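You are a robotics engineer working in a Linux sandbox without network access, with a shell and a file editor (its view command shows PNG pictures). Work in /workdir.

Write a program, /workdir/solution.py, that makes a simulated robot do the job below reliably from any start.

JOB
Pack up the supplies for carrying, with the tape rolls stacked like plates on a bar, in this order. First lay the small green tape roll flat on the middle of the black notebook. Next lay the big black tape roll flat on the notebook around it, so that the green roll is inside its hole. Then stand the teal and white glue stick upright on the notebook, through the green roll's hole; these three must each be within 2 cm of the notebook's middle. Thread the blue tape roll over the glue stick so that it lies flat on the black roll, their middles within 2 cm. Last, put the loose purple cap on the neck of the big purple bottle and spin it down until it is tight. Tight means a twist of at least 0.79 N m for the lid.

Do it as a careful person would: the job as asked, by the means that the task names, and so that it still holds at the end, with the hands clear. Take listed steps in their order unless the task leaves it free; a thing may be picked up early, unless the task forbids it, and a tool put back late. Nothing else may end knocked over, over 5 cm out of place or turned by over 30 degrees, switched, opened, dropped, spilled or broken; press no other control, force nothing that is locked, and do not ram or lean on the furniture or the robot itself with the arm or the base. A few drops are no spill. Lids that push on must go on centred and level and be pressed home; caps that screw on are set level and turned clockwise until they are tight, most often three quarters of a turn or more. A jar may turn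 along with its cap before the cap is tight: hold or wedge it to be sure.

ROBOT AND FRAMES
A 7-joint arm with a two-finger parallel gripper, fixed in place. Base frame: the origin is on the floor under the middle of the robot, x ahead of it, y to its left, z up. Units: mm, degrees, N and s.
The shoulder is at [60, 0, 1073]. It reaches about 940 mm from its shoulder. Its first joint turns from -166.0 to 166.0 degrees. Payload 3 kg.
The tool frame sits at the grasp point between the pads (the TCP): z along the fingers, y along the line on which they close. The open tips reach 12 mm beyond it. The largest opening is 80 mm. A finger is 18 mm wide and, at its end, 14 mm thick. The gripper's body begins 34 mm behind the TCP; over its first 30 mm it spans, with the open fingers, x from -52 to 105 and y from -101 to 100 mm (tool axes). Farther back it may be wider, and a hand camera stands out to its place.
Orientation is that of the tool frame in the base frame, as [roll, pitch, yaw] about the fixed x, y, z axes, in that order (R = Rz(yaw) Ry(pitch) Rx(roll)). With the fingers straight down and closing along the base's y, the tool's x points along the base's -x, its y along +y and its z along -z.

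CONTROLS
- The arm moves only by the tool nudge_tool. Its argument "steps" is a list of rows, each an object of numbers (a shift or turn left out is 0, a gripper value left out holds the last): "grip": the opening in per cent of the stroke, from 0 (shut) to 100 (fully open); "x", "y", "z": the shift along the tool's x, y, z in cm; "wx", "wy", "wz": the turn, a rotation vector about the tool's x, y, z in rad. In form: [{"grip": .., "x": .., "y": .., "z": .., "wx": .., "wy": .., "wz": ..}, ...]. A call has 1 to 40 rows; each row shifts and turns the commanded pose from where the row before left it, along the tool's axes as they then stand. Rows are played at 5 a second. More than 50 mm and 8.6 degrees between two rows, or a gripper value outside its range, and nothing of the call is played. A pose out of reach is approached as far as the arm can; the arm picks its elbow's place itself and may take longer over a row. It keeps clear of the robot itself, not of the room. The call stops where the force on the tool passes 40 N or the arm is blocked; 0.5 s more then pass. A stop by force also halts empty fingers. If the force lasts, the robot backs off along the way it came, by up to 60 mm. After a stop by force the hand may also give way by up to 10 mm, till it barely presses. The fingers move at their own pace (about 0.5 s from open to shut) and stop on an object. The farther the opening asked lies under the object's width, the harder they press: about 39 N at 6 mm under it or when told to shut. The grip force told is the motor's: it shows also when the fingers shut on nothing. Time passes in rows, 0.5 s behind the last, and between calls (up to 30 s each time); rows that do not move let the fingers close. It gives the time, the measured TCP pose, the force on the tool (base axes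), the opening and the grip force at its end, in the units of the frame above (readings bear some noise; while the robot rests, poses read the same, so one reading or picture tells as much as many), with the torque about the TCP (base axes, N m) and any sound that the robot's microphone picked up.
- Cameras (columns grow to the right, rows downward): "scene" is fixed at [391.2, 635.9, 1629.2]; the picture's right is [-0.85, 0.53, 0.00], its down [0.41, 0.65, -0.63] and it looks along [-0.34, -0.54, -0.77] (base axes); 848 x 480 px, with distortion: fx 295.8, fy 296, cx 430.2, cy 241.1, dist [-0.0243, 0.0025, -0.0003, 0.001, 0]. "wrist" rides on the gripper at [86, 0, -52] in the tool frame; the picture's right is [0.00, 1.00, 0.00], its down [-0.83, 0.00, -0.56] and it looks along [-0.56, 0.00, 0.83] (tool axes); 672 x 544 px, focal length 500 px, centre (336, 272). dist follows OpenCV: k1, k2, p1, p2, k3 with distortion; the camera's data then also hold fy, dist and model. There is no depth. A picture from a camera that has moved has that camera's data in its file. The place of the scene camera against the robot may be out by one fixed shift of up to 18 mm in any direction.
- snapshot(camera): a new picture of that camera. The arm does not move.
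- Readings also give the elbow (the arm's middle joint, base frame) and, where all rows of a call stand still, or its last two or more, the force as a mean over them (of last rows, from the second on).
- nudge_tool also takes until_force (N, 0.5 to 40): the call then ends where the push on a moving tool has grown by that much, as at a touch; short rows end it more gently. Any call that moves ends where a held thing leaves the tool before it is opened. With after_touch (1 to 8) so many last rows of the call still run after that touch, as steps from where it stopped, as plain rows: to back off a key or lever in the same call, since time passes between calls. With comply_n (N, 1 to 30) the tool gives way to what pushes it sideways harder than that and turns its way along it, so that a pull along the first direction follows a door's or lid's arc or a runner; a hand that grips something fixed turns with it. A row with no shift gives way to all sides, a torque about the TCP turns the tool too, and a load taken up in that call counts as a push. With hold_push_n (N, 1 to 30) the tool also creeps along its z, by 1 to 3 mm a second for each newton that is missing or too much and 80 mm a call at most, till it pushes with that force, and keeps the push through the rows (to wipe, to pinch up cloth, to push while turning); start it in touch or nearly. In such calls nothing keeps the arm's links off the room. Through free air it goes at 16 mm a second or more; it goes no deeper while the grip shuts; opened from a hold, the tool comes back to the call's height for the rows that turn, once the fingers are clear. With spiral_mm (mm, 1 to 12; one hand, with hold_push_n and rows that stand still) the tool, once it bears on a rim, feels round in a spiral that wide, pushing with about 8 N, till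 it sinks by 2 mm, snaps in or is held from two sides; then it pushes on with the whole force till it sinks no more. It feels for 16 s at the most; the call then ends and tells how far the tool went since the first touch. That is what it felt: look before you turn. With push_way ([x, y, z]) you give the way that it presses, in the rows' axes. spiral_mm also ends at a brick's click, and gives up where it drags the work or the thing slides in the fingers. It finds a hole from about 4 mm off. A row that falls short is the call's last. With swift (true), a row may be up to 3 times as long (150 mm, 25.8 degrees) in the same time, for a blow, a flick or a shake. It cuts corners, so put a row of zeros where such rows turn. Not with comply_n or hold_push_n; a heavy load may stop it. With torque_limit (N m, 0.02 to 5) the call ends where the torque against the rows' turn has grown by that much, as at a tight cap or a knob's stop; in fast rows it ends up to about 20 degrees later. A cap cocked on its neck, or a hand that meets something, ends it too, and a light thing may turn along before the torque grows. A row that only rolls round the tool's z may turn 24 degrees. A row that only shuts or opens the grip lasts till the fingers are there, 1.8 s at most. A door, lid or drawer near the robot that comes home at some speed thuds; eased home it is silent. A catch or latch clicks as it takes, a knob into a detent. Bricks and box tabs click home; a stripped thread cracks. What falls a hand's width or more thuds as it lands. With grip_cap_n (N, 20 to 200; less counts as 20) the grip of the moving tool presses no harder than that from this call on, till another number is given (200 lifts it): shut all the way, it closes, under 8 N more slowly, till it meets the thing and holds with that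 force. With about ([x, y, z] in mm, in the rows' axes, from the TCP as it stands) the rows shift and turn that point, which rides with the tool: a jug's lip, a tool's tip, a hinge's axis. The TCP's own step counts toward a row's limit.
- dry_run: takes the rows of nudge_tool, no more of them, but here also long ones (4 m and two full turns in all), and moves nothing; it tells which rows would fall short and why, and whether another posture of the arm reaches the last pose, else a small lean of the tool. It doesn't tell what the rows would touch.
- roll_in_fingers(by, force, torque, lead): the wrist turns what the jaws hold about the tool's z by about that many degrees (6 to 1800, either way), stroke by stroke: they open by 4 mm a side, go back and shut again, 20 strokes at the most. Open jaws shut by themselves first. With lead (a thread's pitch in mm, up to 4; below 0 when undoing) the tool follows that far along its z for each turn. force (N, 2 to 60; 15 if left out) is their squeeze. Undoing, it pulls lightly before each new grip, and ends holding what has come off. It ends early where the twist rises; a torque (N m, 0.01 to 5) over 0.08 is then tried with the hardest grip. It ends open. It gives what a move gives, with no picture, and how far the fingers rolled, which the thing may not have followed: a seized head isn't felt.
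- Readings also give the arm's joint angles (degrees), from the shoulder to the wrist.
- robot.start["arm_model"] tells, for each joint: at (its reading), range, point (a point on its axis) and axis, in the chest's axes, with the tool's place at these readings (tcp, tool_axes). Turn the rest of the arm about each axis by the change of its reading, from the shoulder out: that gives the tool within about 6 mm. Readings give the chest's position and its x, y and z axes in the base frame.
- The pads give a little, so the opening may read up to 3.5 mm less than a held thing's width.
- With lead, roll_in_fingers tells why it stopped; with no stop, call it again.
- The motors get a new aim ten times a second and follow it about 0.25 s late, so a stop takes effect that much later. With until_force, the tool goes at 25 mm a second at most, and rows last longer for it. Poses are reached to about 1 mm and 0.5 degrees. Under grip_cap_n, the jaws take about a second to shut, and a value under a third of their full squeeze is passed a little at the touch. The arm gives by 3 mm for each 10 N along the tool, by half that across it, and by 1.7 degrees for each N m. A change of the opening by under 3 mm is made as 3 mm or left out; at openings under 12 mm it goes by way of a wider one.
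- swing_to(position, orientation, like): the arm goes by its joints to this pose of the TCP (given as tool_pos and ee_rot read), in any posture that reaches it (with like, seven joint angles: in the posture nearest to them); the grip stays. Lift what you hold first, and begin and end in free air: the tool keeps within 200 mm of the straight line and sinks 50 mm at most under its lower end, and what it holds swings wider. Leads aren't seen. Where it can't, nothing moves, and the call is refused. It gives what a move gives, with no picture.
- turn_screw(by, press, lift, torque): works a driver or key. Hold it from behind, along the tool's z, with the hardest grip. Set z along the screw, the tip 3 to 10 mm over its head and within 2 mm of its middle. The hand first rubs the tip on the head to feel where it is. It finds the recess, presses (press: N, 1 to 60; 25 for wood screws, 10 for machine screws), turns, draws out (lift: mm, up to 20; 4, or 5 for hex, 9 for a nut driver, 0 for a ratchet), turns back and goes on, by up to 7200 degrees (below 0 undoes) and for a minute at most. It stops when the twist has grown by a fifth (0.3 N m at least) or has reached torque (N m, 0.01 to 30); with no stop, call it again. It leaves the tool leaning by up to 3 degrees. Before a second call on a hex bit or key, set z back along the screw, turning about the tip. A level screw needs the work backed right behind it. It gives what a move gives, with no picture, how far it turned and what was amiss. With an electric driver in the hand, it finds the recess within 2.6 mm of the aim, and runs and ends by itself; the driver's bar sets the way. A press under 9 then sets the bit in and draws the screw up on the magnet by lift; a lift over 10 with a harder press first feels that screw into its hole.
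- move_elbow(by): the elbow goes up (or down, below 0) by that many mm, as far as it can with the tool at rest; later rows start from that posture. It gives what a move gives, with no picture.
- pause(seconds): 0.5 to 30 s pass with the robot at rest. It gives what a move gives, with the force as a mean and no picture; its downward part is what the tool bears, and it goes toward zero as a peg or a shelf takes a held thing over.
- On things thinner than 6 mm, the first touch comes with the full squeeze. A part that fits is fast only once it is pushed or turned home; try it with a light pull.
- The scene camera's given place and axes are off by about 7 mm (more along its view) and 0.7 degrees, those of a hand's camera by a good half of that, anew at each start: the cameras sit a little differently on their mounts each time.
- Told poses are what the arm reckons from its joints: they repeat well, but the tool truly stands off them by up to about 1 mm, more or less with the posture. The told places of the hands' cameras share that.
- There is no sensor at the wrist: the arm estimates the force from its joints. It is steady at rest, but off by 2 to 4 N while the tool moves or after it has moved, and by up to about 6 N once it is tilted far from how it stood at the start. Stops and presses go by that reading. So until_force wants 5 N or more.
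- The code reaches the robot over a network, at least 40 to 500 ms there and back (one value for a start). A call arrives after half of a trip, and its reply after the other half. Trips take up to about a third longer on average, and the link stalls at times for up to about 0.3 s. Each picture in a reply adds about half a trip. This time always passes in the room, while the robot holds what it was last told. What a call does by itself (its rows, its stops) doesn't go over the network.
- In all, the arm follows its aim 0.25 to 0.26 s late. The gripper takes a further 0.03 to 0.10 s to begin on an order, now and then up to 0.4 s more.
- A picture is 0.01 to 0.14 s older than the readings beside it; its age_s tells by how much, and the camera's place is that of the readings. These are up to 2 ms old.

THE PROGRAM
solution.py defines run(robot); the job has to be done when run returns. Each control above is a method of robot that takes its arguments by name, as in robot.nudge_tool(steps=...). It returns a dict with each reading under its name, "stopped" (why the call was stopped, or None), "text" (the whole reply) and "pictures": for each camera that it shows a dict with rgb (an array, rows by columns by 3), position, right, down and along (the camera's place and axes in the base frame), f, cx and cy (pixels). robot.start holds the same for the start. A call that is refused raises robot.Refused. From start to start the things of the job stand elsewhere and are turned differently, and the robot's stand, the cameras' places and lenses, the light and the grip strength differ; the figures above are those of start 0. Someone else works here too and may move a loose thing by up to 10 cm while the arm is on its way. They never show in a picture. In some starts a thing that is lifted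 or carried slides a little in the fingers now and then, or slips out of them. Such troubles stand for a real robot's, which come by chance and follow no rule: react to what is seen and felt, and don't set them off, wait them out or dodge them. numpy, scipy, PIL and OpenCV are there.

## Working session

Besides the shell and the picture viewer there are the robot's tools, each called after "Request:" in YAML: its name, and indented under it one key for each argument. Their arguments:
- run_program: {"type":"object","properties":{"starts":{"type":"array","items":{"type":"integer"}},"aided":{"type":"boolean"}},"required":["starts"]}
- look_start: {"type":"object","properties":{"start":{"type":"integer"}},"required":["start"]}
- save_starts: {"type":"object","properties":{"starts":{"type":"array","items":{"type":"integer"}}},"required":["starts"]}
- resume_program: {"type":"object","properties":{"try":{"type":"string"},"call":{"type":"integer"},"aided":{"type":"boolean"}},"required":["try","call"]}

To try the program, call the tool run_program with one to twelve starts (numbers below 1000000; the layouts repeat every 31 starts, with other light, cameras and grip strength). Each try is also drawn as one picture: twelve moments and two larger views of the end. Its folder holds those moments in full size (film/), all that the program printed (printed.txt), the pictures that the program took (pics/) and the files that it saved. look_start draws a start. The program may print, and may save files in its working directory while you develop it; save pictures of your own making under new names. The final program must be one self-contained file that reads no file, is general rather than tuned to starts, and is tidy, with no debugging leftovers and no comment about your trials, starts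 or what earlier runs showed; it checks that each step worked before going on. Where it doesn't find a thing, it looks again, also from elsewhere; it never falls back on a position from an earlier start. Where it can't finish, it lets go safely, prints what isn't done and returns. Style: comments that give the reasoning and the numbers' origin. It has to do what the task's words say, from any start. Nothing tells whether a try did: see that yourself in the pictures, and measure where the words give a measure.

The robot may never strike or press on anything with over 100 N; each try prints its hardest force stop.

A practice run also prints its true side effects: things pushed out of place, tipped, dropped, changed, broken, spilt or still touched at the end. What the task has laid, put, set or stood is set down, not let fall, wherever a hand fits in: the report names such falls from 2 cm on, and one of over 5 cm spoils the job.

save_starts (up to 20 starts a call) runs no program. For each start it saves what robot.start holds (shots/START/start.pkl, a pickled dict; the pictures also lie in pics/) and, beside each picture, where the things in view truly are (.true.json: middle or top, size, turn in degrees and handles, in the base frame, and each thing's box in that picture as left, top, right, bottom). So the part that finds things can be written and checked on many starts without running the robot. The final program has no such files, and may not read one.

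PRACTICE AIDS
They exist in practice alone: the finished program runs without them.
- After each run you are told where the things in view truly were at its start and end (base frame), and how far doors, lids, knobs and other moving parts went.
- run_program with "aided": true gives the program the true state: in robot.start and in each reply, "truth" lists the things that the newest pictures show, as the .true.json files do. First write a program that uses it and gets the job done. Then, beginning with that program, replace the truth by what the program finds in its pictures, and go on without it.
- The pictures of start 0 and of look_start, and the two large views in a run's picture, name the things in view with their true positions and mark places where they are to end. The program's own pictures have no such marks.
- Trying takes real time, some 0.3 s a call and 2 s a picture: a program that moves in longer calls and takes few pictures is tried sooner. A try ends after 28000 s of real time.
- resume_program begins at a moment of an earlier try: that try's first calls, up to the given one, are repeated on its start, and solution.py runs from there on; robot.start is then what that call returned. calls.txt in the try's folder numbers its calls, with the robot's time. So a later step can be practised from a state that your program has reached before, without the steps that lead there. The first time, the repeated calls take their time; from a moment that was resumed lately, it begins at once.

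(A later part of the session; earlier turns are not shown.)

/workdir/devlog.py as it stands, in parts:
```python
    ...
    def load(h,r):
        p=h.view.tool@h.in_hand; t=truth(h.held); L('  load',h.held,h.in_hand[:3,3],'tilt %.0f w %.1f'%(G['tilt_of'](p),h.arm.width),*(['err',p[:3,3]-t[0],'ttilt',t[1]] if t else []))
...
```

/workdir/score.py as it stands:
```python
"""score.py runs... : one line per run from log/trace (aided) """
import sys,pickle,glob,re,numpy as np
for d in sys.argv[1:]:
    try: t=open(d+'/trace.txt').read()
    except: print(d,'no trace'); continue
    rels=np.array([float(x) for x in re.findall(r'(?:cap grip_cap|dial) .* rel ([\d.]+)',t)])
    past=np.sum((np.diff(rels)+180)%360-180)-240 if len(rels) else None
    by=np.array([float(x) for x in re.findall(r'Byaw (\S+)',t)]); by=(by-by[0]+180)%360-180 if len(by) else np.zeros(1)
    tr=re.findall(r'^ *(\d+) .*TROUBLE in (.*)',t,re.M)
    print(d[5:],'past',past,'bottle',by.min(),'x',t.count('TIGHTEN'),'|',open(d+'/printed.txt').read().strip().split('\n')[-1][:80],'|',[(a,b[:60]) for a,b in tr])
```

Request:
run_program:
  starts: [9,10,11,12,14,15,16,18]
  aided: true

```text
start 9: the program ran to its end; ended at 556 s after 279 calls; force stops 1, the hardest at 40 N; side effects: none; picture: runs/045_start9/film.png
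truly, at the start (base frame, mm): insulating tape middle [101.0, 459.0, 919.0], turned -78.0 degrees; notebook middle [313.0, 421.0, 916.0], turned -151.0 degrees; duct tape middle [684.0, 389.0, 934.0], turned 46.0 degrees; glue stick middle [213.0, 312.0, 958.0], turned 14.0 degrees; masking tape middle [549.0, 1.0, 922.0], turned -178.0 degrees; laundry detergent middle [184.0, 580.0, 1051.0], turned 45.0 degrees
truly, at the end (base frame, mm): notebook middle [313.0, 421.0, 916.0], turned -151.0 degrees; duct tape middle [308.0, 420.0, 947.0], turned 81.0 degrees; glue stick middle [311.0, 421.0, 971.0], turned 14.0 degrees; masking tape middle [301.0, 422.0, 983.0], turned -91.0 degrees; laundry detergent middle [183.0, 580.0, 1051.0], turned 47.0 degrees; lid middle [183.0, 580.0, 1177.0], turned 118.0 degrees; tape measure middle [304.0, 644.0, 943.0], turned 115.0 degrees; pencil middle [445.0, 488.0, 914.0], turned 127.0 degrees; marker pen middle [488.0, 544.0, 919.0], turned 142.0 degrees
truly, parts that move: kettle lid turns from 0 (shut) to 82 (open) degrees: -0 at the start, -0 to -0 on the way, -0 at the end; tool drawer slides from 0 (shut) to 420 (open) mm: 0 at the start, 0 to 0 on the way, 0 at the end; spare socket switch turns from -10 (shut) to 10 (open) degrees: -10 at the start, -10 to -10 on the way, -10 at the end; kettle switch turns from 0 (shut) to 14 (open) degrees: 0 at the start, 0 to 0 on the way, 0 at the end; tape drawer slides from 0 (shut) to 420 (open) mm: 0 at the start, 0 to 0 on the way, 0 at the end
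Done.

start 10: the program ran to its end; ended at 504 s after 309 calls; force stops 3, the hardest at 40 N; side effects: none; picture: runs/045_start10/film.png
truly, at the start (base frame, mm): insulating tape middle [352.0, 406.0, 919.0], turned 76.0 degrees; notebook middle [580.0, 368.0, 916.0], turned 45.0 degrees; duct tape middle [823.0, 295.0, 934.0], turned -84.0 degrees; glue stick middle [619.0, 104.0, 958.0], turned -31.0 degrees; masking tape middle [718.0, 47.0, 922.0], turned -59.0 degrees; laundry detergent middle [428.0, 515.0, 1051.0], turned 156.0 degrees
truly, at the end (base frame, mm): insulating tape middle [585.0, 367.0, 932.0], turned 64.0 degrees; notebook middle [580.0, 368.0, 916.0], turned 45.0 degrees; duct tape middle [587.0, 367.0, 947.0], turned -61.0 degrees; glue stick middle [585.0, 367.0, 971.0], turned -19.0 degrees; masking tape middle [582.0, 359.0, 983.0], turned -27.0 degrees; laundry detergent middle [429.0, 515.0, 1051.0], turned 156.0 degrees; lid middle [429.0, 515.0, 1177.0], turned 154.0 degrees; tape measure middle [552.0, 608.0, 943.0], turned 115.0 degrees; door key middle [440.0, 697.0, 911.0], turned 75.0 degrees; pencil middle [693.0, 452.0, 914.0], turned 127.0 degrees; marker pen middle [735.0, 509.0, 919.0], turned 142.0 degrees
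truly, parts that move: tool drawer slides from 0 (shut) to 420 (open) mm: 0 at the start, 0 to 0 on the way, 0 at the end; kettle switch turns from 0 (shut) to 14 (open) degrees: 0 at the start, 0 to 0 on the way, 0 at the end; tape drawer slides from 0 (shut) to 420 (open) mm: 0 at the start, 0 to 0 on the way, 0 at the end
Trouble: stopped in row 6: the held thing left the tool; the commanded pose is now the measured one
Done.

start 11: the program ran to its end; ended at 461 s after 273 calls; force stops 0; side effects: none; picture: runs/045_start11/film.png
truly, at the start (base frame, mm): insulating tape middle [379.0, 288.0, 919.0], turned -106.0 degrees; notebook middle [494.0, 391.0, 916.0], turned -140.0 degrees; duct tape middle [643.0, 202.0, 934.0], turned -141.0 degrees; glue stick middle [571.0, 87.0, 958.0], turned -117.0 degrees; masking tape middle [798.0, 6.0, 922.0], turned -32.0 degrees; laundry detergent middle [313.0, 605.0, 1051.0], turned -26.0 degrees
truly, at the end (base frame, mm): notebook middle [494.0, 391.0, 916.0], turned -140.0 degrees; duct tape middle [497.0, 390.0, 947.0], turned -114.0 degrees; glue stick middle [497.0, 391.0, 971.0], turned -93.0 degrees; masking tape middle [490.0, 397.0, 983.0], turned 25.0 degrees; laundry detergent middle [312.0, 603.0, 1051.0], turned -27.0 degrees; lid middle [312.0, 603.0, 1177.0], turned 167.0 degrees; tape measure middle [481.0, 608.0, 943.0], turned 115.0 degrees
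truly, parts that move: kettle switch turns from 0 (shut) to 14 (open) degrees: 0 at the start, 0 to 0 on the way, 0 at the end; kettle lid turns from 0 (shut) to 82 (open) degrees: -0 at the start, -0 to -0 on the way, -0 at the end; tool drawer slides from 0 (shut) to 420 (open) mm: 0 at the start, 0 to 0 on the way, 0 at the end; tape drawer slides from 0 (shut) to 420 (open) mm: 0 at the start, 0 to 0 on the way, 0 at the end
Done.

start 12: the program ran to its end; ended at 241 s after 175 calls; force stops 0; side effects: glue stick tipped; picture: runs/045_start12/film.png
truly, at the start (base frame, mm): insulating tape middle [368.0, 370.0, 919.0], turned 35.0 degrees; notebook middle [529.0, 451.0, 916.0], turned -136.0 degrees; duct tape middle [795.0, 295.0, 934.0], turned -35.0 degrees; glue stick middle [753.0, 176.0, 958.0], turned -144.0 degrees; masking tape middle [852.0, 83.0, 922.0], turned 86.0 degrees; laundry detergent middle [339.0, 555.0, 1051.0], turned 35.0 degrees
truly, at the end (base frame, mm): insulating tape middle [526.0, 452.0, 932.0], turned 23.0 degrees; notebook middle [529.0, 451.0, 916.0], turned -136.0 degrees; duct tape middle [523.0, 452.0, 947.0], turned 37.0 degrees; glue stick middle [604.0, 462.0, 935.0], turned 158.0 degrees; masking tape middle [852.0, 83.0, 922.0], turned 86.0 degrees; laundry detergent middle [339.0, 555.0, 1051.0], turned 35.0 degrees; pencil middle [658.0, 488.0, 914.0], turned 127.0 degrees; marker pen middle [700.0, 544.0, 919.0], turned 142.0 degrees; tape measure middle [517.0, 643.0, 943.0], turned 115.0 degrees; ruler middle [813.0, 601.0, 911.0], turned 133.0 degrees; mug middle [941.0, 247.0, 957.0], turned -115.0 degrees
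truly, parts that move: kettle lid turns from 0 (shut) to 82 (open) degrees: -0 at the start, -0 to -0 on the way, -0 at the end; kettle switch turns from 0 (shut) to 14 (open) degrees: 0 at the start, 0 to 0 on the way, 0 at the end
Trouble: stopped in row 11: the held thing left the tool; the commanded pose is now the measured one
Trouble: the glue stick is never where it was just seen
Trouble: the glue stick is never where it was just seen
Trouble: there is no room for the hand
Trouble: there is no room for the hand
Trouble: there is no room for the hand
Trouble: there is no room for the hand
Trouble: there is no room for the hand
Trouble: there is no room for the hand
Trouble: there is no room for the hand
Trouble: there is no room for the hand
Trouble: there is no room for the hand
Not done: the glue stick is not in its place; the blue tape roll is not in its place; the cap is not screwed on tight

start 14: the program ran to its end; ended at 542 s after 286 calls; force stops 0; side effects: none; picture: runs/045_start14/film.png
truly, at the start (base frame, mm): insulating tape middle [344.0, 305.0, 919.0], turned 78.0 degrees; notebook middle [474.0, 403.0, 916.0], turned 45.0 degrees; duct tape middle [676.0, 276.0, 934.0], turned -54.0 degrees; glue stick middle [607.0, 160.0, 958.0], turned 14.0 degrees; masking tape middle [653.0, 24.0, 922.0], turned -65.0 degrees; laundry detergent middle [325.0, 580.0, 1051.0], turned 45.0 degrees
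truly, at the end (base frame, mm): notebook middle [474.0, 403.0, 916.0], turned 45.0 degrees; duct tape middle [476.0, 408.0, 947.0], turned -18.0 degrees; glue stick middle [475.0, 407.0, 971.0], turned 51.0 degrees; masking tape middle [467.0, 409.0, 983.0], turned -7.0 degrees; laundry detergent middle [325.0, 579.0, 1051.0], turned 45.0 degrees; lid middle [325.0, 579.0, 1177.0], turned 117.0 degrees; tape measure middle [446.0, 644.0, 943.0], turned 115.0 degrees; pencil middle [587.0, 488.0, 914.0], turned 127.0 degrees; marker pen middle [629.0, 544.0, 919.0], turned 142.0 degrees
truly, parts that move: tool drawer slides from 0 (shut) to 420 (open) mm: 0 at the start, 0 to 0 on the way, 0 at the end; tape drawer slides from 0 (shut) to 420 (open) mm: 0 at the start, 0 to 0 on the way, 0 at the end
Done.

start 15: the program ran to its end; ended at 427 s after 273 calls; force stops 1, the hardest at 40 N; side effects: none; picture: runs/045_start15/film.png
truly, at the start (base frame, mm): insulating tape middle [278.0, 400.0, 919.0], turned 127.0 degrees; notebook middle [509.0, 368.0, 916.0], turned 45.0 degrees; duct tape middle [713.0, 283.0, 934.0], turned -138.0 degrees; glue stick middle [414.0, 313.0, 958.0], turned 136.0 degrees; masking tape middle [785.0, 44.0, 922.0], turned -66.0 degrees; laundry detergent middle [326.0, 602.0, 1051.0], turned -48.0 degrees
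truly, at the end (base frame, mm): notebook middle [509.0, 368.0, 916.0], turned 45.0 degrees; duct tape middle [514.0, 367.0, 947.0], turned -176.0 degrees; glue stick middle [516.0, 366.0, 971.0], turned 160.0 degrees; masking tape middle [523.0, 357.0, 983.0], turned -31.0 degrees; laundry detergent middle [328.0, 602.0, 1051.0], turned -49.0 degrees; lid middle [328.0, 602.0, 1177.0], turned 166.0 degrees; tape measure middle [481.0, 608.0, 943.0], turned 115.0 degrees
truly, parts that move: tool drawer slides from 0 (shut) to 420 (open) mm: 0 at the start, 0 to 0 on the way, 0 at the end; kettle switch turns from 0 (shut) to 14 (open) degrees: 0 at the start, 0 to 0 on the way, 0 at the end; kettle lid turns from 0 (shut) to 82 (open) degrees: -0 at the start, -0 to -0 on the way, -0 at the end; tape drawer slides from 0 (shut) to 420 (open) mm: 0 at the start, 0 to 0 on the way, 0 at the end
Done.

start 16: the program ran to its end; ended at 1703 s after 830 calls; force stops 2, the hardest at 40 N; side effects: none; picture: runs/045_start16/film.png
truly, at the start (base frame, mm): insulating tape middle [261.0, 480.0, 919.0], turned 164.0 degrees; notebook middle [545.0, 403.0, 916.0], turned 45.0 degrees; duct tape middle [717.0, 302.0, 934.0], turned 115.0 degrees; glue stick middle [401.0, 343.0, 958.0], turned 26.0 degrees; masking tape middle [697.0, 79.0, 922.0], turned -117.0 degrees; laundry detergent middle [359.0, 629.0, 1051.0], turned -46.0 degrees
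truly, at the end (base frame, mm): notebook middle [545.0, 403.0, 916.0], turned 45.0 degrees; duct tape middle [548.0, 406.0, 947.0], turned 141.0 degrees; glue stick middle [549.0, 407.0, 971.0], turned 14.0 degrees; masking tape middle [552.0, 397.0, 983.0], turned -87.0 degrees; laundry detergent middle [361.0, 633.0, 1051.0], turned -57.0 degrees; lid middle [361.0, 633.0, 1177.0], turned 157.0 degrees; tape measure middle [517.0, 643.0, 943.0], turned 115.0 degrees
truly, parts that move: tool drawer slides from 0 (shut) to 420 (open) mm: 0 at the start, 0 to 0 on the way, 0 at the end; kettle switch turns from 0 (shut) to 14 (open) degrees: 0 at the start, 0 to 0 on the way, 0 at the end; tape drawer slides from 0 (shut) to 420 (open) mm: 0 at the start, 0 to 0 on the way, 0 at the end
Trouble: stopped in row 3: the held thing left the tool; the commanded pose is now the measured one
Trouble: the cap is not tight yet
Trouble: the cap is not tight yet
Trouble: the cap is not tight yet
Trouble: the cap is not tight yet
Done.

start 18: the program ran to its end; ended at 508 s after 313 calls; force stops 2, the hardest at 40 N; side effects: none; picture: runs/045_start18/film.png
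truly, at the start (base frame, mm): insulating tape middle [267.0, 457.0, 919.0], turned -30.0 degrees; notebook middle [545.0, 403.0, 916.0], turned 45.0 degrees; duct tape middle [733.0, 297.0, 934.0], turned 77.0 degrees; glue stick middle [627.0, 121.0, 958.0], turned -34.0 degrees; masking tape middle [792.0, -26.0, 922.0], turned -65.0 degrees; laundry detergent middle [345.0, 629.0, 1051.0], turned 146.0 degrees
truly, at the end (base frame, mm): notebook middle [545.0, 403.0, 916.0], turned 45.0 degrees; duct tape middle [549.0, 402.0, 947.0], turned 111.0 degrees; glue stick middle [547.0, 404.0, 971.0], turned 8.0 degrees; masking tape middle [552.0, 395.0, 983.0], turned -28.0 degrees; laundry detergent middle [345.0, 630.0, 1051.0], turned 146.0 degrees; lid middle [345.0, 630.0, 1177.0], turned 157.0 degrees; tape measure middle [517.0, 643.0, 943.0], turned 115.0 degrees
truly, parts that move: tool drawer slides from 0 (shut) to 420 (open) mm: 0 at the start, 0 to 0 on the way, 0 at the end; kettle switch turns from 0 (shut) to 14 (open) degrees: 0 at the start, 0 to 0 on the way, 0 at the end; tape drawer slides from 0 (shut) to 420 (open) mm: 0 at the start, 0 to 0 on the way, 0 at the end
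Trouble: the glue stick slid in the fingers
Done.
```

```bash
cd /workdir; python3 score.py runs/045_*; for s in 10 12 16 18; do echo == $s; grep -m1 -B4 -A6 TROUBLE runs/045_start$s/trace.txt | cut -c1-170; done; grep -m1 "grip_cap" runs/045_start16/trace.txt | cut -c1-200; grep -E "dial|TIGHTEN|TROUBLE" runs/045_start16/trace.txt | tail -n +9 | head -44 | cut -c1-120
```

```text
045_start10 past 23.0 bottle -26.0 x 2 | Done. | [('100', 'travel stopped in row 6: the held thing left the tool; the c')]
045_start11 past 24.0 bottle -17.0 x 2 | Done. | []
045_start12 past None bottle 0.0 x 0 | Not done: the glue stick is not in its place; the blue tape roll is not in its p | [('81', 'travel stopped in row 11: the held thing left the tool; the '), ('110', 'take the glue stick is never where it was just seen'), ('138', 'take the glue stick is never where it was just seen'), ('156', 'easiest there is no room for the hand'), ('158', 'easiest there is no room for the hand'), ('160', 'easiest there is no room for the hand'), ('162', 'easiest there is no room for the hand'), ('164', 'easiest there is no room for the hand'), ('166', 'easiest there is no room for the hand'), ('168', 'easiest there is no room for the hand'), ('170', 'easiest there is no room for the hand'), ('172', 'easiest there is no room for the hand')]
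045_start14 past 24.0 bottle -25.0 x 2 | Done. | []
045_start15 past 22.0 bottle -17.0 x 2 | Done. | []
045_start16 past 23.0 bottle -29.0 x 18 | Done. | [('35', 'take stopped in row 3: the held thing left the tool; the com'), ('363', 'screw_down the cap is not tight yet'), ('492', 'screw_down the cap is not tight yet'), ('619', 'screw_down the cap is not tight yet'), ('750', 'screw_down the cap is not tight yet')]
045_start18 past 23.0 bottle -28.0 x 2 | Done. | [('85', 'take the glue stick slid in the fingers')]
045_start9 past 22.0 bottle -16.0 x 2 | Done. | []
== 10
  90  141.8 travel [ 699.7   89.6 1034.8   16.     0.     0. ] elbow 32
  92  142.7   see blue True [718.9  47.  922.5] tilt 0 m 0.99 sh 1.00 lvl 910.0 err [0.9 0.  0.5] ttilt 0
  94  144.4   see blue True [719.   46.9 922.7] tilt 0 m 0.99 sh 0.58 lvl 910.2 err [ 1.  -0.1  0.7] ttilt 0
  99  150.4   load blue [  0.3 -46.5   7.8] tilt 1 w 17.4 err [-0.2  0.   0.2] ttilt 0
 100  153.0 TROUBLE in travel stopped in row 6: the held thing left the tool; the commanded pose is now the measured one
 100  153.0 RECOVER
 101  154.7 HUNT blue
 102  157.0 travel [ 607.5  162.8 1143.1    0.     0.     0. ] elbow 2
 103  157.0   see blue True [697.3 173.1 922.2] tilt 0 m 0.97 sh 1.00 lvl 909.7 err [0.3 0.1 0.2] ttilt 0
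 103  157.0 TAKE blue
 103  157.0 grasp blue [707.1 127.1 929.7   0.9   0.    0. ] gap 30
== 12
  71  113.7 travel [ 754.6  181.1 1064.1   21.4    0.     0. ] elbow 2
  73  114.6   see glue True [752.5 176.7 957.9] tilt 0 m 0.87 sh 1.00 lvl 909.4 err [-0.5  0.7 -0.1] ttilt 0
  75  116.3   see glue True [752.3 176.1 957.9] tilt 0 m 0.90 sh 1.00 lvl 909.4 err [-0.7  0.1 -0.1] ttilt 0
  80  123.2   load glue [ 2.1 -0.9 24.2] tilt 1 w 23.8 err [-0.3 -1.1 -1.2] ttilt 0
  81  126.8 TROUBLE in travel stopped in row 11: the held thing left the tool; the commanded pose is now the measured one
  81  126.8 RECOVER
  82  128.5 HUNT glue
  83  130.2 travel [ 499.6  360.7 1178.3    0.     0.     0. ] elbow -1
  84  130.2   see glue True [581.7 441.6 967.1] tilt 21 m 0.55 sh 0.72 lvl 909.4 err [-22.3 -20.4  32.1] ttilt 90
  84  130.2 TAKE glue
  84  130.2 grasp glue [575.6 447.6 989.  -66.3  -7.3  -0.2] gap 11
== 16
  25   26.1 grasp green [262.2 482.9 925.5   4.7   0.    0. ] gap 30
  27   52.0 travel [ 262.2  482.9 1035.5    4.7    0.     0. ] elbow -0
  29   52.8   see green True [261.5 480.2 920.2] tilt 0 m 0.96 sh 1.00 lvl 910.7 err [0.5 0.2 1.2] ttilt 0
  31   54.5   see green True [261.2 478.9 919.9] tilt 0 m 0.98 sh 1.00 lvl 910.4 err [ 0.2 -1.1  0.9] ttilt 0
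  35   60.1 TROUBLE in take stopped in row 3: the held thing left the tool; the commanded pose is now the measured one
  35   60.1 RECOVER
  36   61.7 HUNT green
  37   63.7 travel [ 223.1  387.4 1140.3    0.     0.     0. ] elbow -17
  38   63.7   see green True [259.6 489.8 921.1] tilt 0 m 0.92 sh 1.00 lvl 911.6 err [0.6 0.8 2.1] ttilt 0
  38   63.7 TAKE green
  38   63.7 grasp green [259.6 489.8 926.6   4.2   0.    0. ] gap 26
== 18
  76  124.4 travel [ 626.8  120.  1063.7   12.     0.     0. ] elbow 5
  78  125.3   see glue True [625.8 121.1 957.7] tilt 0 m 0.82 sh 1.00 lvl 909.2 err [-1.2  0.1 -0.3] ttilt 0
  80  126.9   see glue True [625.9 121.1 957.7] tilt 0 m 0.83 sh 1.00 lvl 909.2 err [-1.1  0.1 -0.3] ttilt 0
  85  133.8   load glue [-0.2  0.2 45.1] tilt 1 w 23.6 err [-0.7 -0.4 -0. ] ttilt 0
  85  133.8 TROUBLE in take the glue stick slid in the fingers
  85  133.8 RECOVER
  85  133.8 PUT_BACK
  87  136.5 touch 0.4 z 1003.1 [-1.2, 0.6, 1.0]
  87  136.5 LET_GO
  89  139.4 HUNT glue
  90  141.5 travel [ 528.2  100.4 1178.5    0.     0.     0. ] elbow -14
 167  216.5   cap grip_cap [ 358.8  629.2 1165.1   13.8    0.1   -0.5] F [-0.3, 0.7, 12.1] Tz -0.02 w 57.1 B [359.0, 629.0] -46.0 0 lid 1179.0 0 rel 244.0 
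 232  289.2   dial -13.75 spin -13.8 Fz 13.1 Tz 0.1 defl 6.7 z 1162.6 Byaw -46.0 rel 106.0
 241  299.6   dial -12.00 spin -13.5 Fz 11.0 Tz 0.41 defl 5.9 z 1162.6 Byaw -47.0 rel 132.0
 250  309.8   dial 14.25 spin -13.7 Fz 11.2 Tz 0.21 defl 7.4 z 1162.4 Byaw -74.0 rel 133.0
 255  316.7 TIGHTEN
 266  327.6   dial 10.25 spin -6.9 Fz 35.5 Tz 0.58 defl 22.0 z 1162.3 Byaw -63.0 rel 133.0
 280  380.5   dial 15.25 spin -7.4 Fz 31.9 Tz 0.25 defl 19.8 z 1162.2 Byaw -69.0 rel 130.0
 286  387.9 TIGHTEN
 296  398.0   dial 8.00 spin -7.1 Fz 30.9 Tz 0.46 defl 18.7 z 1162.3 Byaw -61.0 rel 133.0
 304  450.8   dial 12.00 spin -7.3 Fz 32.3 Tz 0.22 defl 19.9 z 1162.4 Byaw -65.0 rel 131.0
 309  457.6 TIGHTEN
 319  467.7   dial 8.00 spin -7.2 Fz 31.5 Tz 0.35 defl 20.9 z 1162.3 Byaw -61.0 rel 133.0
 329  522.0   dial 11.75 spin -7.2 Fz 33.0 Tz 0.28 defl 21.5 z 1162.2 Byaw -65.0 rel 130.0
 336  530.2 TIGHTEN
 347  541.3   dial 8.00 spin -6.8 Fz 31.9 Tz 0.45 defl 21.9 z 1162.4 Byaw -61.0 rel 133.0
 354  593.3   dial 5.75 spin -7.1 Fz 32.3 Tz 0.45 defl 21.7 z 1162.2 Byaw -59.0 rel 137.0
 363  604.1 TROUBLE in screw_down the cap is not tight yet
 385  623.4   dial 13.50 spin -13.2 Fz 9.4 Tz 0.2 defl 5.7 z 1162.4 Byaw -74.0 rel 137.0
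 390  628.9 TIGHTEN
 400  638.9   dial 10.00 spin -6.9 Fz 30.7 Tz 0.51 defl 19.5 z 1162.2 Byaw -64.0 rel 137.0
 409  692.5   dial 14.75 spin -7.3 Fz 32.4 Tz 0.22 defl 21.2 z 1162.1 Byaw -69.0 rel 131.0
 415  699.9 TIGHTEN
 425  709.8   dial 10.00 spin -6.5 Fz 32.1 Tz 0.5 defl 20.4 z 1162.2 Byaw -63.0 rel 132.0
 433  762.6   dial 14.00 spin -7.5 Fz 31.8 Tz 0.28 defl 21.9 z 1162.4 Byaw -69.0 rel 129.0
 439  770.0 TIGHTEN
 448  779.2   dial 8.50 spin -7.0 Fz 29.7 Tz 0.36 defl 19.8 z 1162.4 Byaw -62.0 rel 132.0
 463  832.4   dial 12.50 spin -7.4 Fz 32.1 Tz 0.24 defl 19.1 z 1162.5 Byaw -67.0 rel 130.0
 468  839.5 TIGHTEN
 478  849.2   dial 9.00 spin -6.9 Fz 31.8 Tz 0.29 defl 20.2 z 1162.4 Byaw -63.0 rel 132.0
 485  901.2   dial 11.00 spin -6.9 Fz 31.0 Tz 0.45 defl 20.1 z 1162.3 Byaw -65.0 rel 132.0
 492  910.8 TROUBLE in screw_down the cap is not tight yet
 516  931.6   dial 13.00 spin -13.2 Fz 13.3 Tz 0.42 defl 7.5 z 1162.5 Byaw -73.0 rel 134.0
 521  937.4 TIGHTEN
 530  946.3   dial 9.75 spin -6.9 Fz 29.0 Tz 0.58 defl 19.3 z 1162.3 Byaw -64.0 rel 134.0
 538  999.3   dial 13.75 spin -7.4 Fz 30.3 Tz 0.29 defl 20.3 z 1162.3 Byaw -68.0 rel 131.0
 544 1006.5 TIGHTEN
 553 1015.6   dial 9.50 spin -7.3 Fz 29.7 Tz 0.32 defl 19.5 z 1162.4 Byaw -64.0 rel 132.0
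 561 1068.3   dial 12.75 spin -7.4 Fz 30.7 Tz 0.16 defl 20.3 z 1162.3 Byaw -67.0 rel 131.0
 567 1076.1 TIGHTEN
 578 1086.5   dial 9.50 spin -7.0 Fz 29.2 Tz 0.43 defl 19.5 z 1162.2 Byaw -63.0 rel 132.0
 588 1140.9   dial 12.75 spin -7.2 Fz 32.4 Tz 0.29 defl 22.1 z 1162.2 Byaw -67.0 rel 130.0
 594 1148.5 TIGHTEN
 603 1157.6   dial 9.00 spin -7.1 Fz 28.5 Tz 0.35 defl 19.8 z 1162.4 Byaw -63.0 rel 132.0
 612 1211.2   dial 12.00 spin -7.2 Fz 31.7 Tz 0.35 defl 21.8 z 1162.2 Byaw -66.0 rel 131.0
 619 1220.6 TROUBLE in screw_down the cap is not tight yet
```

```bash
cd /workdir; grep -E "dial|TIGHTEN|TROUBLE|grip_cap" runs/045_start16/trace.txt | tail -n 14 | cut -c1-190; python3 - <<'E'
import pickle,numpy as np
L=pickle.load(open('runs/045_start16/log.pkl','rb'))
for i in list(range(255,281))+list(range(790,815)):
    n,k,r=L[i]
    if n=='nudge_tool':
        B=r['T']['laundry detergent']
        print(i,len(k['steps']),'dz %.1f'%sum(10*s.get('z',0) for s in k['steps']),k['steps'][0].get('grip',''),r['tool_pos'],r['ee_rot'],r['ft_force'],r['ft_torque'],r['width'],B['centre'],B['yaw'],B['tilt'],(r['stopped'] or '')[:20])
print(L[280][2]['T']['laundry detergent'])
E
```

```text
 730 1467.2   cap grip_cap [ 359.3  628.3 1162.6    9.7   -0.    -0.4] F [2.6, -1.6, 11.6] Tz -0.01 w 56.8 B [361.0, 633.0] -57.0 0 lid 1177.0 0 rel 120.0 
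 735 1471.7   dial 8.75 spin -7.1 Fz 29.8 Tz 0.35 defl 19.7 z 1162.4 Byaw -64.0 rel 130.0
 743 1524.6   dial 12.25 spin -7.6 Fz 31.3 Tz 0.09 defl 20.8 z 1162.3 Byaw -67.0 rel 130.0
 750 1534.0 TROUBLE in screw_down the cap is not tight yet
 770 1552.5   cap grip_cap [ 359.4  628.4 1162.6   14.2   -0.1   -0.3] F [3.6, 2.2, 10.7] Tz -0.05 w 56.0 B [361.0, 633.0] -56.0 0 lid 1177.0 0 rel 121.0 
 772 1554.0   dial 3.25 spin -13.3 Fz 11.0 Tz 0.15 defl 6.8 z 1162.5 Byaw -73.0 rel 132.0
 780 1561.5 TIGHTEN
 785 1567.0   cap grip_cap [ 359.8  628.  1162.3    9.9   -0.1   -0.4] F [3.6, -0.8, 10.5] Tz -0.05 w 56.8 B [361.0, 633.0] -57.0 0 lid 1177.0 0 rel 131.0 
 790 1571.5   dial 3.25 spin -6.7 Fz 32.2 Tz 0.47 defl 19.7 z 1162.1 Byaw -66.0 rel 138.0
 798 1624.2   dial -2.25 spin -7.3 Fz 31.3 Tz 0.31 defl 21.1 z 1162.2 Byaw -61.0 rel 141.0
 804 1630.9 TIGHTEN
 809 1636.7   cap grip_cap [ 360.4  628.  1162.5   10.2   -0.    -0.3] F [0.7, -0.1, 13.1] Tz 0.04 w 57.4 B [362.0, 632.0] -57.0 0 lid 1177.0 0 rel 141.0 
 814 1641.2   dial 10.75 spin -6.8 Fz 28.7 Tz 0.4 defl 19.8 z 1162.3 Byaw -74.0 rel 141.0
 822 1694.0   dial 5.75 spin -6.9 Fz 30.8 Tz 0.41 defl 20.8 z 1162.1 Byaw -69.0 rel 147.0
255 1 dz -6.0  [359.1, 629.7, 1168.1] [179.9, -0.4, -101.3] [-0.2, -1.0, -1.3] [0.23, -0.05, -0.1] 80.0 [359.0, 629.0, 1051.0] -46.0 0 
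256 1 dz 0.0  [359.1, 629.6, 1169.3] [179.9, -0.4, -105.5] [1.2, -0.2, -1.8] [0.13, 0.05, -0.06] 80.0 [359.0, 629.0, 1051.0] -46.0 0 
257 4 dz 6.9  [358.8, 629.3, 1162.6] [179.9, -0.3, -105.4] [0.6, -0.4, 1.8] [0.05, 0.03, -0.03] 80.0 [359.0, 629.0, 1051.0] -46.0 0 
258 3 dz 5.1  [358.9, 629.6, 1162.4] [-180.0, 0.1, -105.4] [1.0, 0.2, 8.9] [0.08, 0.05, -0.02] 80.0 [359.0, 629.0, 1051.0] -46.0 0 
259 1 dz 1.5  [359.0, 629.6, 1162.4] [-180.0, 0.2, -105.4] [1.1, 0.0, 10.3] [0.08, 0.07, -0.03] 80.0 [359.0, 629.0, 1051.0] -46.0 0 
260 1 dz 0.8  [359.0, 629.6, 1162.3] [-180.0, 0.2, -105.4] [0.9, 0.2, 11.8] [0.07, 0.05, -0.03] 80.0 [359.0, 629.0, 1051.0] -46.0 0 
261 1 dz 0.0 0.0 [359.2, 629.5, 1162.4] [180.0, 0.4, -105.4] [1.6, 1.3, 11.5] [-0.06, 0.12, 0.01] 56.8 [359.0, 629.0, 1051.0] -46.0 0 
262 4 dz 7.0  [359.2, 629.4, 1162.4] [-180.0, 0.5, -105.3] [2.5, 3.0, 22.8] [-0.18, 0.11, 0.05] 56.8 [359.0, 629.0, 1052.0] -46.0 0 
263 3 dz 5.1  [359.2, 629.4, 1162.3] [-180.0, 0.6, -105.2] [2.5, 2.8, 29.8] [-0.09, 0.24, -0.04] 56.8 [359.0, 629.0, 1051.0] -46.0 0 
264 1 dz 1.6  [359.2, 629.5, 1162.3] [-180.0, 0.6, -105.2] [2.4, 2.2, 32.1] [-0.16, 0.28, 0.02] 56.5 [359.0, 629.0, 1051.0] -46.0 0 
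265 3 dz 0.0  [359.2, 627.3, 1162.3] [179.9, 0.7, -122.4] [0.9, -1.1, 35.5] [-0.43, 0.0, 0.58] 56.5 [359.0, 627.0, 1051.0] -63.0 0 
267 1 dz -1.2  [359.3, 627.4, 1162.3] [179.9, 0.7, -122.5] [-0.8, -3.9, 33.7] [-0.09, -0.03, 0.56] 56.5 [359.0, 627.0, 1051.0] -63.0 0 
268 39 dz 0.0  [359.2, 629.1, 1162.3] [179.8, 0.7, -105.0] [-1.8, -2.4, 3.2] [-0.06, -0.15, 0.02] 56.5 [359.0, 628.0, 1052.0] -46.0 0 stopped in row 6: th
269 4 dz -0.0  [360.5, 630.3, 1162.2] [179.9, 0.5, -123.2] [-1.1, -0.6, 3.0] [-0.01, -0.21, 0.06] 56.5 [360.0, 629.0, 1052.0] -64.0 0 
270 4 dz 7.0  [360.4, 630.3, 1162.2] [179.9, 0.5, -123.2] [-0.1, 1.3, 12.4] [-0.13, -0.12, 0.01] 56.5 [360.0, 629.0, 1051.0] -64.0 0 
271 4 dz 7.0  [360.4, 630.2, 1162.2] [179.9, 0.6, -123.1] [0.9, 2.5, 23.7] [-0.32, -0.03, 0.03] 56.5 [360.0, 629.0, 1051.0] -64.0 0 
272 3 dz 4.1  [360.3, 630.2, 1162.1] [179.9, 0.7, -123.1] [1.5, 2.4, 30.5] [-0.48, -0.02, 0.11] 56.5 [360.0, 629.0, 1051.0] -64.0 0 
273 1 dz 0.7  [360.3, 630.2, 1162.1] [179.9, 0.7, -123.1] [1.8, 3.4, 31.6] [-0.45, 0.04, 0.08] 56.5 [360.0, 629.0, 1051.0] -64.0 0 
274 39 dz 0.0  [359.2, 629.4, 1162.2] [179.9, 1.0, -122.9] [1.8, 0.2, 31.3] [-0.07, 0.16, 0.23] 56.3 [359.0, 629.0, 1051.0] -66.0 0 
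275 39 dz 0.0  [359.3, 629.2, 1162.2] [179.9, 1.0, -122.9] [1.1, -2.1, 31.6] [-0.31, 0.13, 0.43] 56.3 [359.0, 628.0, 1051.0] -66.0 0 
276 39 dz 0.0  [358.9, 629.3, 1162.2] [-180.0, 0.9, -122.7] [-0.6, -4.1, 32.0] [0.03, -0.02, 0.42] 56.3 [359.0, 629.0, 1051.0] -68.0 0 
277 39 dz 0.0  [358.9, 629.7, 1162.2] [-180.0, 0.9, -122.7] [-2.0, -0.7, 30.1] [0.04, -0.07, 0.25] 56.3 [359.0, 629.0, 1051.0] -69.0 0 
278 1 dz 0.9  [358.9, 629.7, 1162.2] [179.9, 0.9, -122.8] [-0.7, 2.2, 32.3] [0.07, -0.03, 0.25] 56.3 [359.0, 629.0, 1051.0] -69.0 0 
279 39 dz 0.0  [358.8, 629.7, 1162.2] [179.9, 0.9, -122.8] [-2.8, -2.0, 31.9] [-0.08, -0.32, 0.25] 56.3 [359.0, 629.0, 1051.0] -69.0 0 
791 39 dz 0.0  [358.5, 628.1, 1162.1] [179.9, 0.9, -122.5] [-0.7, -2.5, 28.4] [0.06, -0.04, 0.34] 56.5 [361.0, 632.0, 1051.0] -64.0 0 
792 1 dz 1.3  [358.4, 628.1, 1162.1] [179.9, 0.9, -122.5] [1.2, -0.8, 31.3] [0.03, 0.02, 0.32] 56.5 [361.0, 632.0, 1051.0] -64.0 0 
793 39 dz 0.0  [359.3, 628.0, 1162.2] [179.8, 0.9, -122.4] [0.4, -1.0, 30.9] [-0.01, -0.05, 0.43] 56.5 [362.0, 632.0, 1051.0] -63.0 0 
794 39 dz 0.0  [358.4, 628.1, 1162.2] [179.8, 0.9, -122.4] [-0.4, -1.0, 31.5] [-0.24, -0.04, 0.41] 56.5 [361.0, 632.0, 1051.0] -62.0 0 
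795 39 dz 0.0  [359.4, 627.3, 1162.2] [179.8, 0.9, -122.5] [2.9, -2.6, 31.0] [-0.15, 0.18, 0.53] 56.3 [362.0, 631.0, 1051.0] -62.0 0 
796 39 dz 0.0  [358.5, 627.6, 1162.2] [179.8, 0.9, -122.5] [0.7, -1.7, 31.2] [-0.11, 0.02, 0.44] 56.3 [361.0, 632.0, 1051.0] -62.0 0 
797 39 dz 0.0  [358.4, 628.0, 1162.2] [179.7, 1.0, -122.7] [1.3, 0.2, 31.3] [-0.1, 0.1, 0.31] 56.3 [361.0, 632.0, 1051.0] -61.0 0 
799 8 dz -15.0  [358.4, 628.1, 1162.3] [179.8, 0.8, -122.9] [0.1, -2.5, 7.4] [0.4, -0.02, 0.16] 56.3 [361.0, 632.0, 1051.0] -61.0 0 
800 2 dz -3.7  [358.5, 628.5, 1162.3] [179.8, 0.7, -123.1] [0.1, -2.6, 2.0] [0.48, -0.05, 0.03] 56.3 [361.0, 632.0, 1052.0] -62.0 0 
801 1 dz -1.0  [358.4, 628.5, 1162.3] [179.8, 0.6, -123.2] [0.2, -2.6, 0.9] [0.45, -0.03, -0.02] 56.3 [361.0, 632.0, 1052.0] -62.0 0 
802 1 dz 0.0  [359.9, 628.6, 1162.3] [179.8, 0.6, -118.2] [1.4, -0.8, 1.2] [0.29, -0.08, -0.32] 56.3 [362.0, 632.0, 1051.0] -57.0 0 
803 1 dz 0.0 100.0 [358.9, 627.7, 1162.6] [179.8, 0.1, -117.8] [1.9, -1.2, 1.8] [0.15, 0.06, -0.18] 80.0 [362.0, 632.0, 1051.0] -57.0 0 
804 1 dz -4.9  [359.0, 628.4, 1165.8] [179.8, 0.0, -117.7] [0.1, -1.2, -0.2] [0.1, -0.01, -0.2] 80.0 [362.0, 632.0, 1051.0] -57.0 0 
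805 3 dz 0.0  [359.0, 628.3, 1166.0] [179.8, 0.0, -105.5] [-0.2, -1.6, -1.3] [0.23, -0.11, -0.1] 80.0 [362.0, 632.0, 1051.0] -57.0 0 
806 4 dz 6.6  [358.5, 628.5, 1162.5] [-180.0, 0.2, -105.4] [-1.0, -0.7, 5.1] [0.23, -0.25, 0.0] 80.0 [362.0, 632.0, 1051.0] -57.0 0 
807 2 dz 3.4  [358.5, 628.5, 1162.4] [-180.0, 0.3, -105.4] [-0.9, 0.0, 9.8] [0.18, -0.22, 0.0] 80.0 [362.0, 632.0, 1051.0] -57.0 0 
808 1 dz 1.1  [358.5, 628.5, 1162.4] [-180.0, 0.3, -105.4] [-0.7, 0.3, 11.4] [0.15, -0.2, -0.01] 80.0 [362.0, 632.0, 1051.0] -57.0 0 
809 1 dz 0.0 0.0 [360.4, 628.0, 1162.5] [-180.0, 0.3, -105.4] [0.7, -0.1, 13.1] [0.06, -0.08, 0.04] 57.4 [362.0, 632.0, 1051.0] -57.0 0 
810 4 dz 7.0  [360.3, 628.0, 1162.5] [179.9, 0.5, -105.4] [1.2, 0.8, 22.8] [-0.03, 0.0, 0.08] 57.4 [362.0, 632.0, 1051.0] -57.0 0 
811 3 dz 4.1  [360.3, 628.0, 1162.5] [179.9, 0.6, -105.3] [1.3, 0.8, 29.1] [-0.04, 0.02, 0.07] 57.4 [362.0, 632.0, 1051.0] -57.0 0 
812 1 dz 0.9  [360.3, 628.0, 1162.4] [-180.0, 0.7, -105.3] [1.7, 0.6, 31.1] [-0.11, 0.07, 0.12] 57.4 [362.0, 632.0, 1051.0] -57.0 0 
813 3 dz 0.0  [358.5, 627.9, 1162.3] [179.9, 0.8, -122.2] [-0.6, -3.9, 28.7] [0.24, 0.07, 0.4] 57.4 [361.0, 632.0, 1051.0] -74.0 0 
{'name': 'laundry detergent', 'centre': [359.0, 629.0, 1051.0], 'size': [165.0, 92.0, 283.0], 'yaw': -69.0, 'tilt': 0, 'foot_top_z': [910.0, 1193.0], 'handles': [[383.0, 566.0, 1073.0]]}
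```

View /workdir/runs/045_start16/film.png

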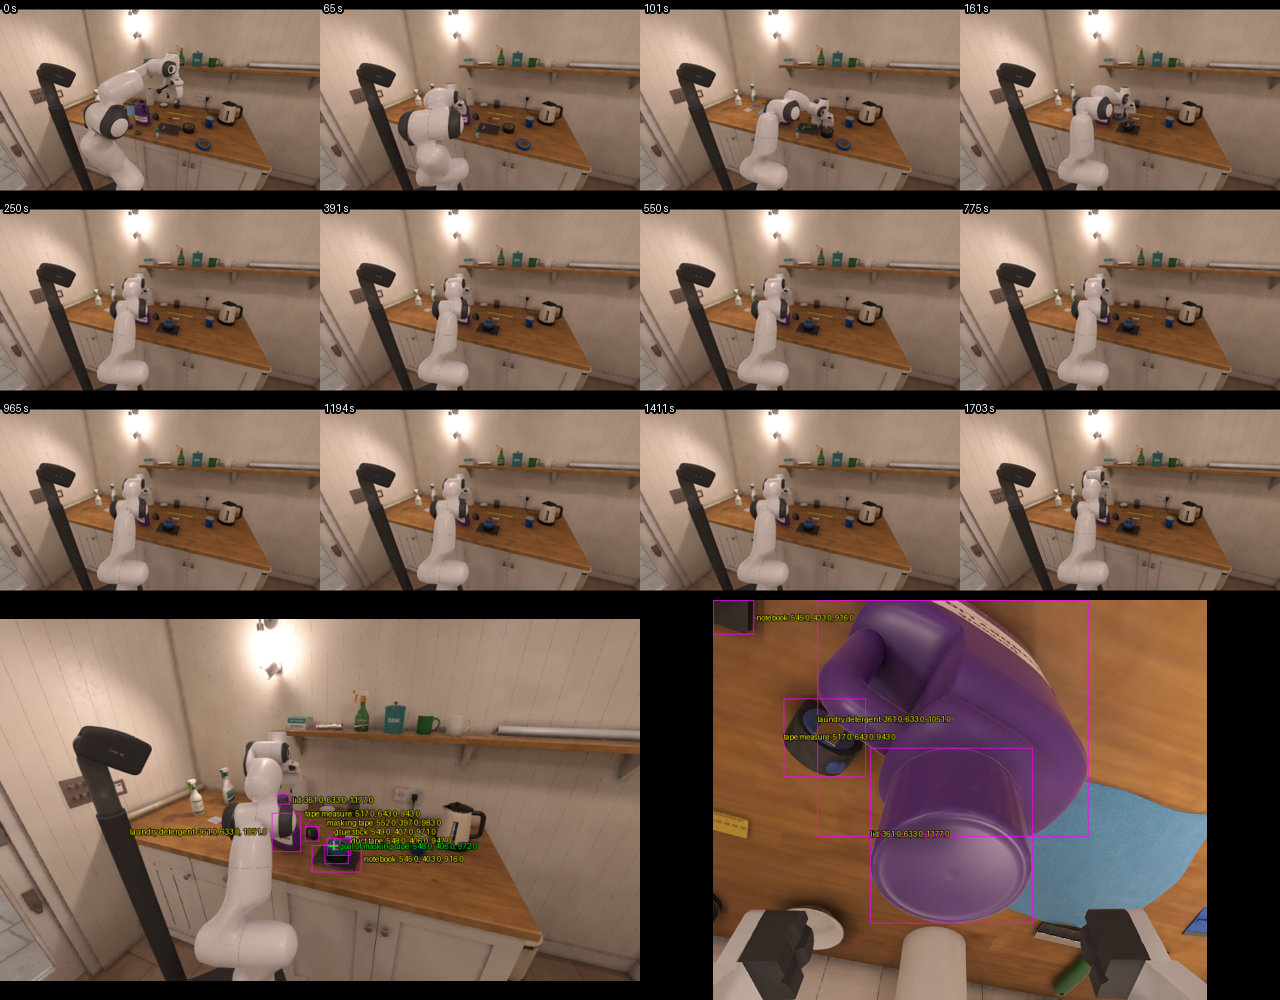

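```bash
cd /workdir; python3 - <<'E'
import pickle,numpy as np
L=pickle.load(open('runs/045_start16/log.pkl','rb'))
last=None
for i,(n,k,r) in enumerate(L):
    for t in r.get('truth',[]) or []:
        if t['name']=='door key' and (t['centre'],t['yaw'])!=last: print(i,t); last=(t['centre'],t['yaw'])
print([i for i,(n,k,r) in enumerate(L) if any(t['name']=='door key' for t in r.get('truth',[]) or [])])
last=None
for i in range(660,735):
    n,k,r=L[i]
    if n=='nudge_tool':
        B=r['T']['laundry detergent']; l=r['T']['lid']; cur=(B['centre'],B['yaw'],l['yaw'])
        if cur!=last: print(i,len(k['steps']),k['steps'][0].get('grip',''),r['tool_pos'],r['ee_rot'],r['ft_force'],r['ft_torque'],B['centre'],B['yaw'],B['tilt'],(B['yaw']-l['yaw'])%360,l['centre'],(r['stopped'] or '')[:20])
        last=cur
E
```

```text
[]
660 1  [358.4, 627.5, 1162.4] [179.9, 0.8, -123.1] [1.8, 1.5, 29.3] [-0.03, 0.17, 0.34] [361.0, 631.0, 1051.0] -68.0 0 130.0 [361.0, 631.0, 1177.0] 
662 39  [358.2, 627.5, 1162.4] [179.9, 0.9, -123.2] [0.2, -4.0, 33.6] [-0.09, 0.15, 0.19] [360.0, 631.0, 1051.0] -69.0 0 129.0 [360.0, 631.0, 1177.0] 
668 39  [358.2, 627.6, 1162.3] [-180.0, 1.0, -123.0] [1.3, -0.2, 31.5] [0.04, 0.19, 0.16] [360.0, 631.0, 1051.0] -70.0 0 128.0 [360.0, 631.0, 1177.0] 
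670 8  [358.2, 627.7, 1162.4] [180.0, 0.7, -123.3] [-1.0, -3.0, 8.2] [0.41, 0.01, 0.1] [360.0, 631.0, 1051.0] -70.0 0 129.0 [360.0, 631.0, 1177.0] 
671 3  [358.8, 628.1, 1162.3] [-180.0, 0.4, -123.4] [-1.0, -2.9, 3.2] [0.51, -0.02, 0.0] [361.0, 631.0, 1052.0] -70.0 0 129.0 [361.0, 631.0, 1177.0] 
673 4  [360.5, 628.2, 1162.6] [-179.9, 0.3, -101.1] [2.7, 0.7, -0.1] [0.22, -0.04, -0.17] [361.0, 632.0, 1052.0] -64.0 0 113.0 [361.0, 632.0, 1177.0] 
674 1 100.0 [359.2, 628.3, 1162.8] [180.0, -0.1, -101.1] [1.6, -0.7, 1.8] [0.12, 0.05, -0.06] [362.0, 632.0, 1051.0] -64.0 0 113.0 [362.0, 632.0, 1177.0] 
678 2  [358.9, 628.4, 1162.7] [-179.9, 0.2, -105.5] [2.7, 3.0, 9.6] [-0.01, 0.13, -0.06] [361.0, 632.0, 1052.0] -64.0 0 113.0 [361.0, 632.0, 1177.0] 
679 1  [359.0, 628.6, 1162.7] [-179.9, 0.3, -105.5] [1.6, 0.6, 11.4] [0.05, 0.12, -0.06] [362.0, 632.0, 1051.0] -64.0 0 113.0 [362.0, 632.0, 1177.0] 
680 1 0.0 [359.8, 628.2, 1162.8] [-179.9, 0.4, -105.6] [3.6, 2.0, 12.8] [0.12, 0.12, 0.05] [361.0, 632.0, 1052.0] -64.0 0 113.0 [361.0, 632.0, 1177.0] 
681 4  [360.0, 628.3, 1162.7] [-179.9, 0.5, -105.6] [3.7, 0.8, 21.8] [0.06, 0.22, 0.01] [361.0, 632.0, 1051.0] -64.0 0 113.0 [361.0, 632.0, 1177.0] 
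682 3  [359.7, 628.1, 1162.7] [-179.8, 0.7, -105.6] [4.4, 3.0, 29.9] [0.0, 0.11, 0.05] [361.0, 632.0, 1052.0] -64.0 0 113.0 [361.0, 632.0, 1177.0] 
683 3  [358.7, 628.3, 1162.5] [-179.9, 0.7, -122.9] [3.9, 3.8, 29.7] [-0.1, 0.31, 0.3] [361.0, 632.0, 1051.0] -64.0 0 130.0 [361.0, 632.0, 1177.0] 
685 39  [358.8, 628.1, 1162.4] [179.9, 0.8, -123.0] [2.6, 0.0, 29.6] [0.07, 0.22, 0.4] [361.0, 632.0, 1051.0] -65.0 0 130.0 [361.0, 632.0, 1177.0] 
692 39  [358.5, 628.1, 1162.4] [179.9, 1.1, -123.1] [1.6, 1.5, 30.4] [-0.07, 0.14, 0.37] [361.0, 632.0, 1051.0] -65.0 0 131.0 [361.0, 632.0, 1177.0] 
693 39  [358.8, 627.5, 1162.4] [179.9, 1.1, -122.8] [1.0, -1.3, 29.4] [0.17, 0.0, 0.23] [361.0, 631.0, 1051.0] -66.0 0 130.0 [361.0, 631.0, 1177.0] 
695 8  [358.7, 627.9, 1162.5] [179.8, 0.8, -123.5] [0.2, -3.8, 6.9] [0.73, -0.14, 0.01] [361.0, 631.0, 1052.0] -67.0 0 130.0 [361.0, 632.0, 1177.0] 
696 2  [358.9, 628.1, 1162.5] [179.8, 0.6, -123.5] [0.5, -3.4, 2.8] [0.71, -0.09, 0.02] [361.0, 632.0, 1052.0] -67.0 0 130.0 [361.0, 632.0, 1177.0] 
699 4  [359.4, 628.6, 1162.5] [179.9, 0.1, -104.3] [1.7, -0.7, -2.2] [0.33, 0.1, 0.02] [361.0, 633.0, 1051.0] -48.0 0 130.0 [361.0, 633.0, 1177.0] 
710 3  [358.7, 627.6, 1162.3] [179.9, 0.7, -122.9] [2.7, 1.5, 29.4] [-0.18, 0.3, 0.25] [361.0, 631.0, 1051.0] -64.0 0 131.0 [361.0, 631.0, 1177.0] 
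712 1  [358.7, 627.6, 1162.3] [179.9, 0.7, -122.9] [1.1, -2.3, 31.4] [-0.15, 0.27, 0.32] [361.0, 632.0, 1051.0] -64.0 0 131.0 [361.0, 631.0, 1177.0] 
713 39  [358.2, 627.7, 1162.3] [179.9, 1.1, -123.0] [2.8, 0.7, 30.7] [0.23, 0.26, 0.22] [361.0, 632.0, 1051.0] -67.0 0 129.0 [361.0, 632.0, 1177.0] 
714 39  [358.5, 627.7, 1162.3] [179.9, 1.1, -123.2] [1.0, 0.2, 30.4] [0.02, 0.06, 0.16] [361.0, 632.0, 1051.0] -67.0 0 130.0 [361.0, 632.0, 1177.0] 
715 39  [358.6, 627.7, 1162.2] [179.9, 1.1, -123.1] [1.3, -0.9, 30.8] [0.23, 0.12, 0.07] [361.0, 632.0, 1051.0] -68.0 0 129.0 [361.0, 632.0, 1177.0] 
718 39  [358.7, 627.6, 1162.2] [179.9, 1.0, -123.2] [0.0, 0.1, 30.2] [0.09, -0.13, 0.23] [361.0, 632.0, 1051.0] -68.0 0 130.0 [361.0, 632.0, 1177.0] 
721 8  [358.8, 627.8, 1162.3] [-180.0, 0.9, -123.3] [-0.1, -2.0, 8.5] [0.31, 0.03, 0.22] [361.0, 632.0, 1052.0] -68.0 0 130.0 [361.0, 632.0, 1177.0] 
722 3  [359.1, 628.1, 1162.4] [180.0, 0.7, -123.4] [0.2, -1.5, 3.3] [0.31, 0.01, 0.1] [361.0, 632.0, 1052.0] -69.0 0 129.0 [362.0, 632.0, 1177.0] 
723 1  [359.0, 628.2, 1162.5] [179.9, 0.5, -123.4] [0.4, -1.2, 0.2] [0.41, -0.03, 0.11] [362.0, 632.0, 1052.0] -69.0 0 129.0 [362.0, 632.0, 1177.0] 
724 4  [359.6, 628.3, 1162.6] [180.0, 0.3, -102.5] [3.3, 2.1, -1.8] [0.35, 0.02, -0.11] [361.0, 633.0, 1051.0] -57.0 0 120.0 [361.0, 633.0, 1177.0] 
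734 3  [359.1, 628.1, 1162.4] [179.9, 0.6, -122.6] [1.5, 1.0, 29.8] [-0.07, 0.18, 0.35] [362.0, 632.0, 1051.0] -64.0 0 130.0 [362.0, 632.0, 1177.0] 
```

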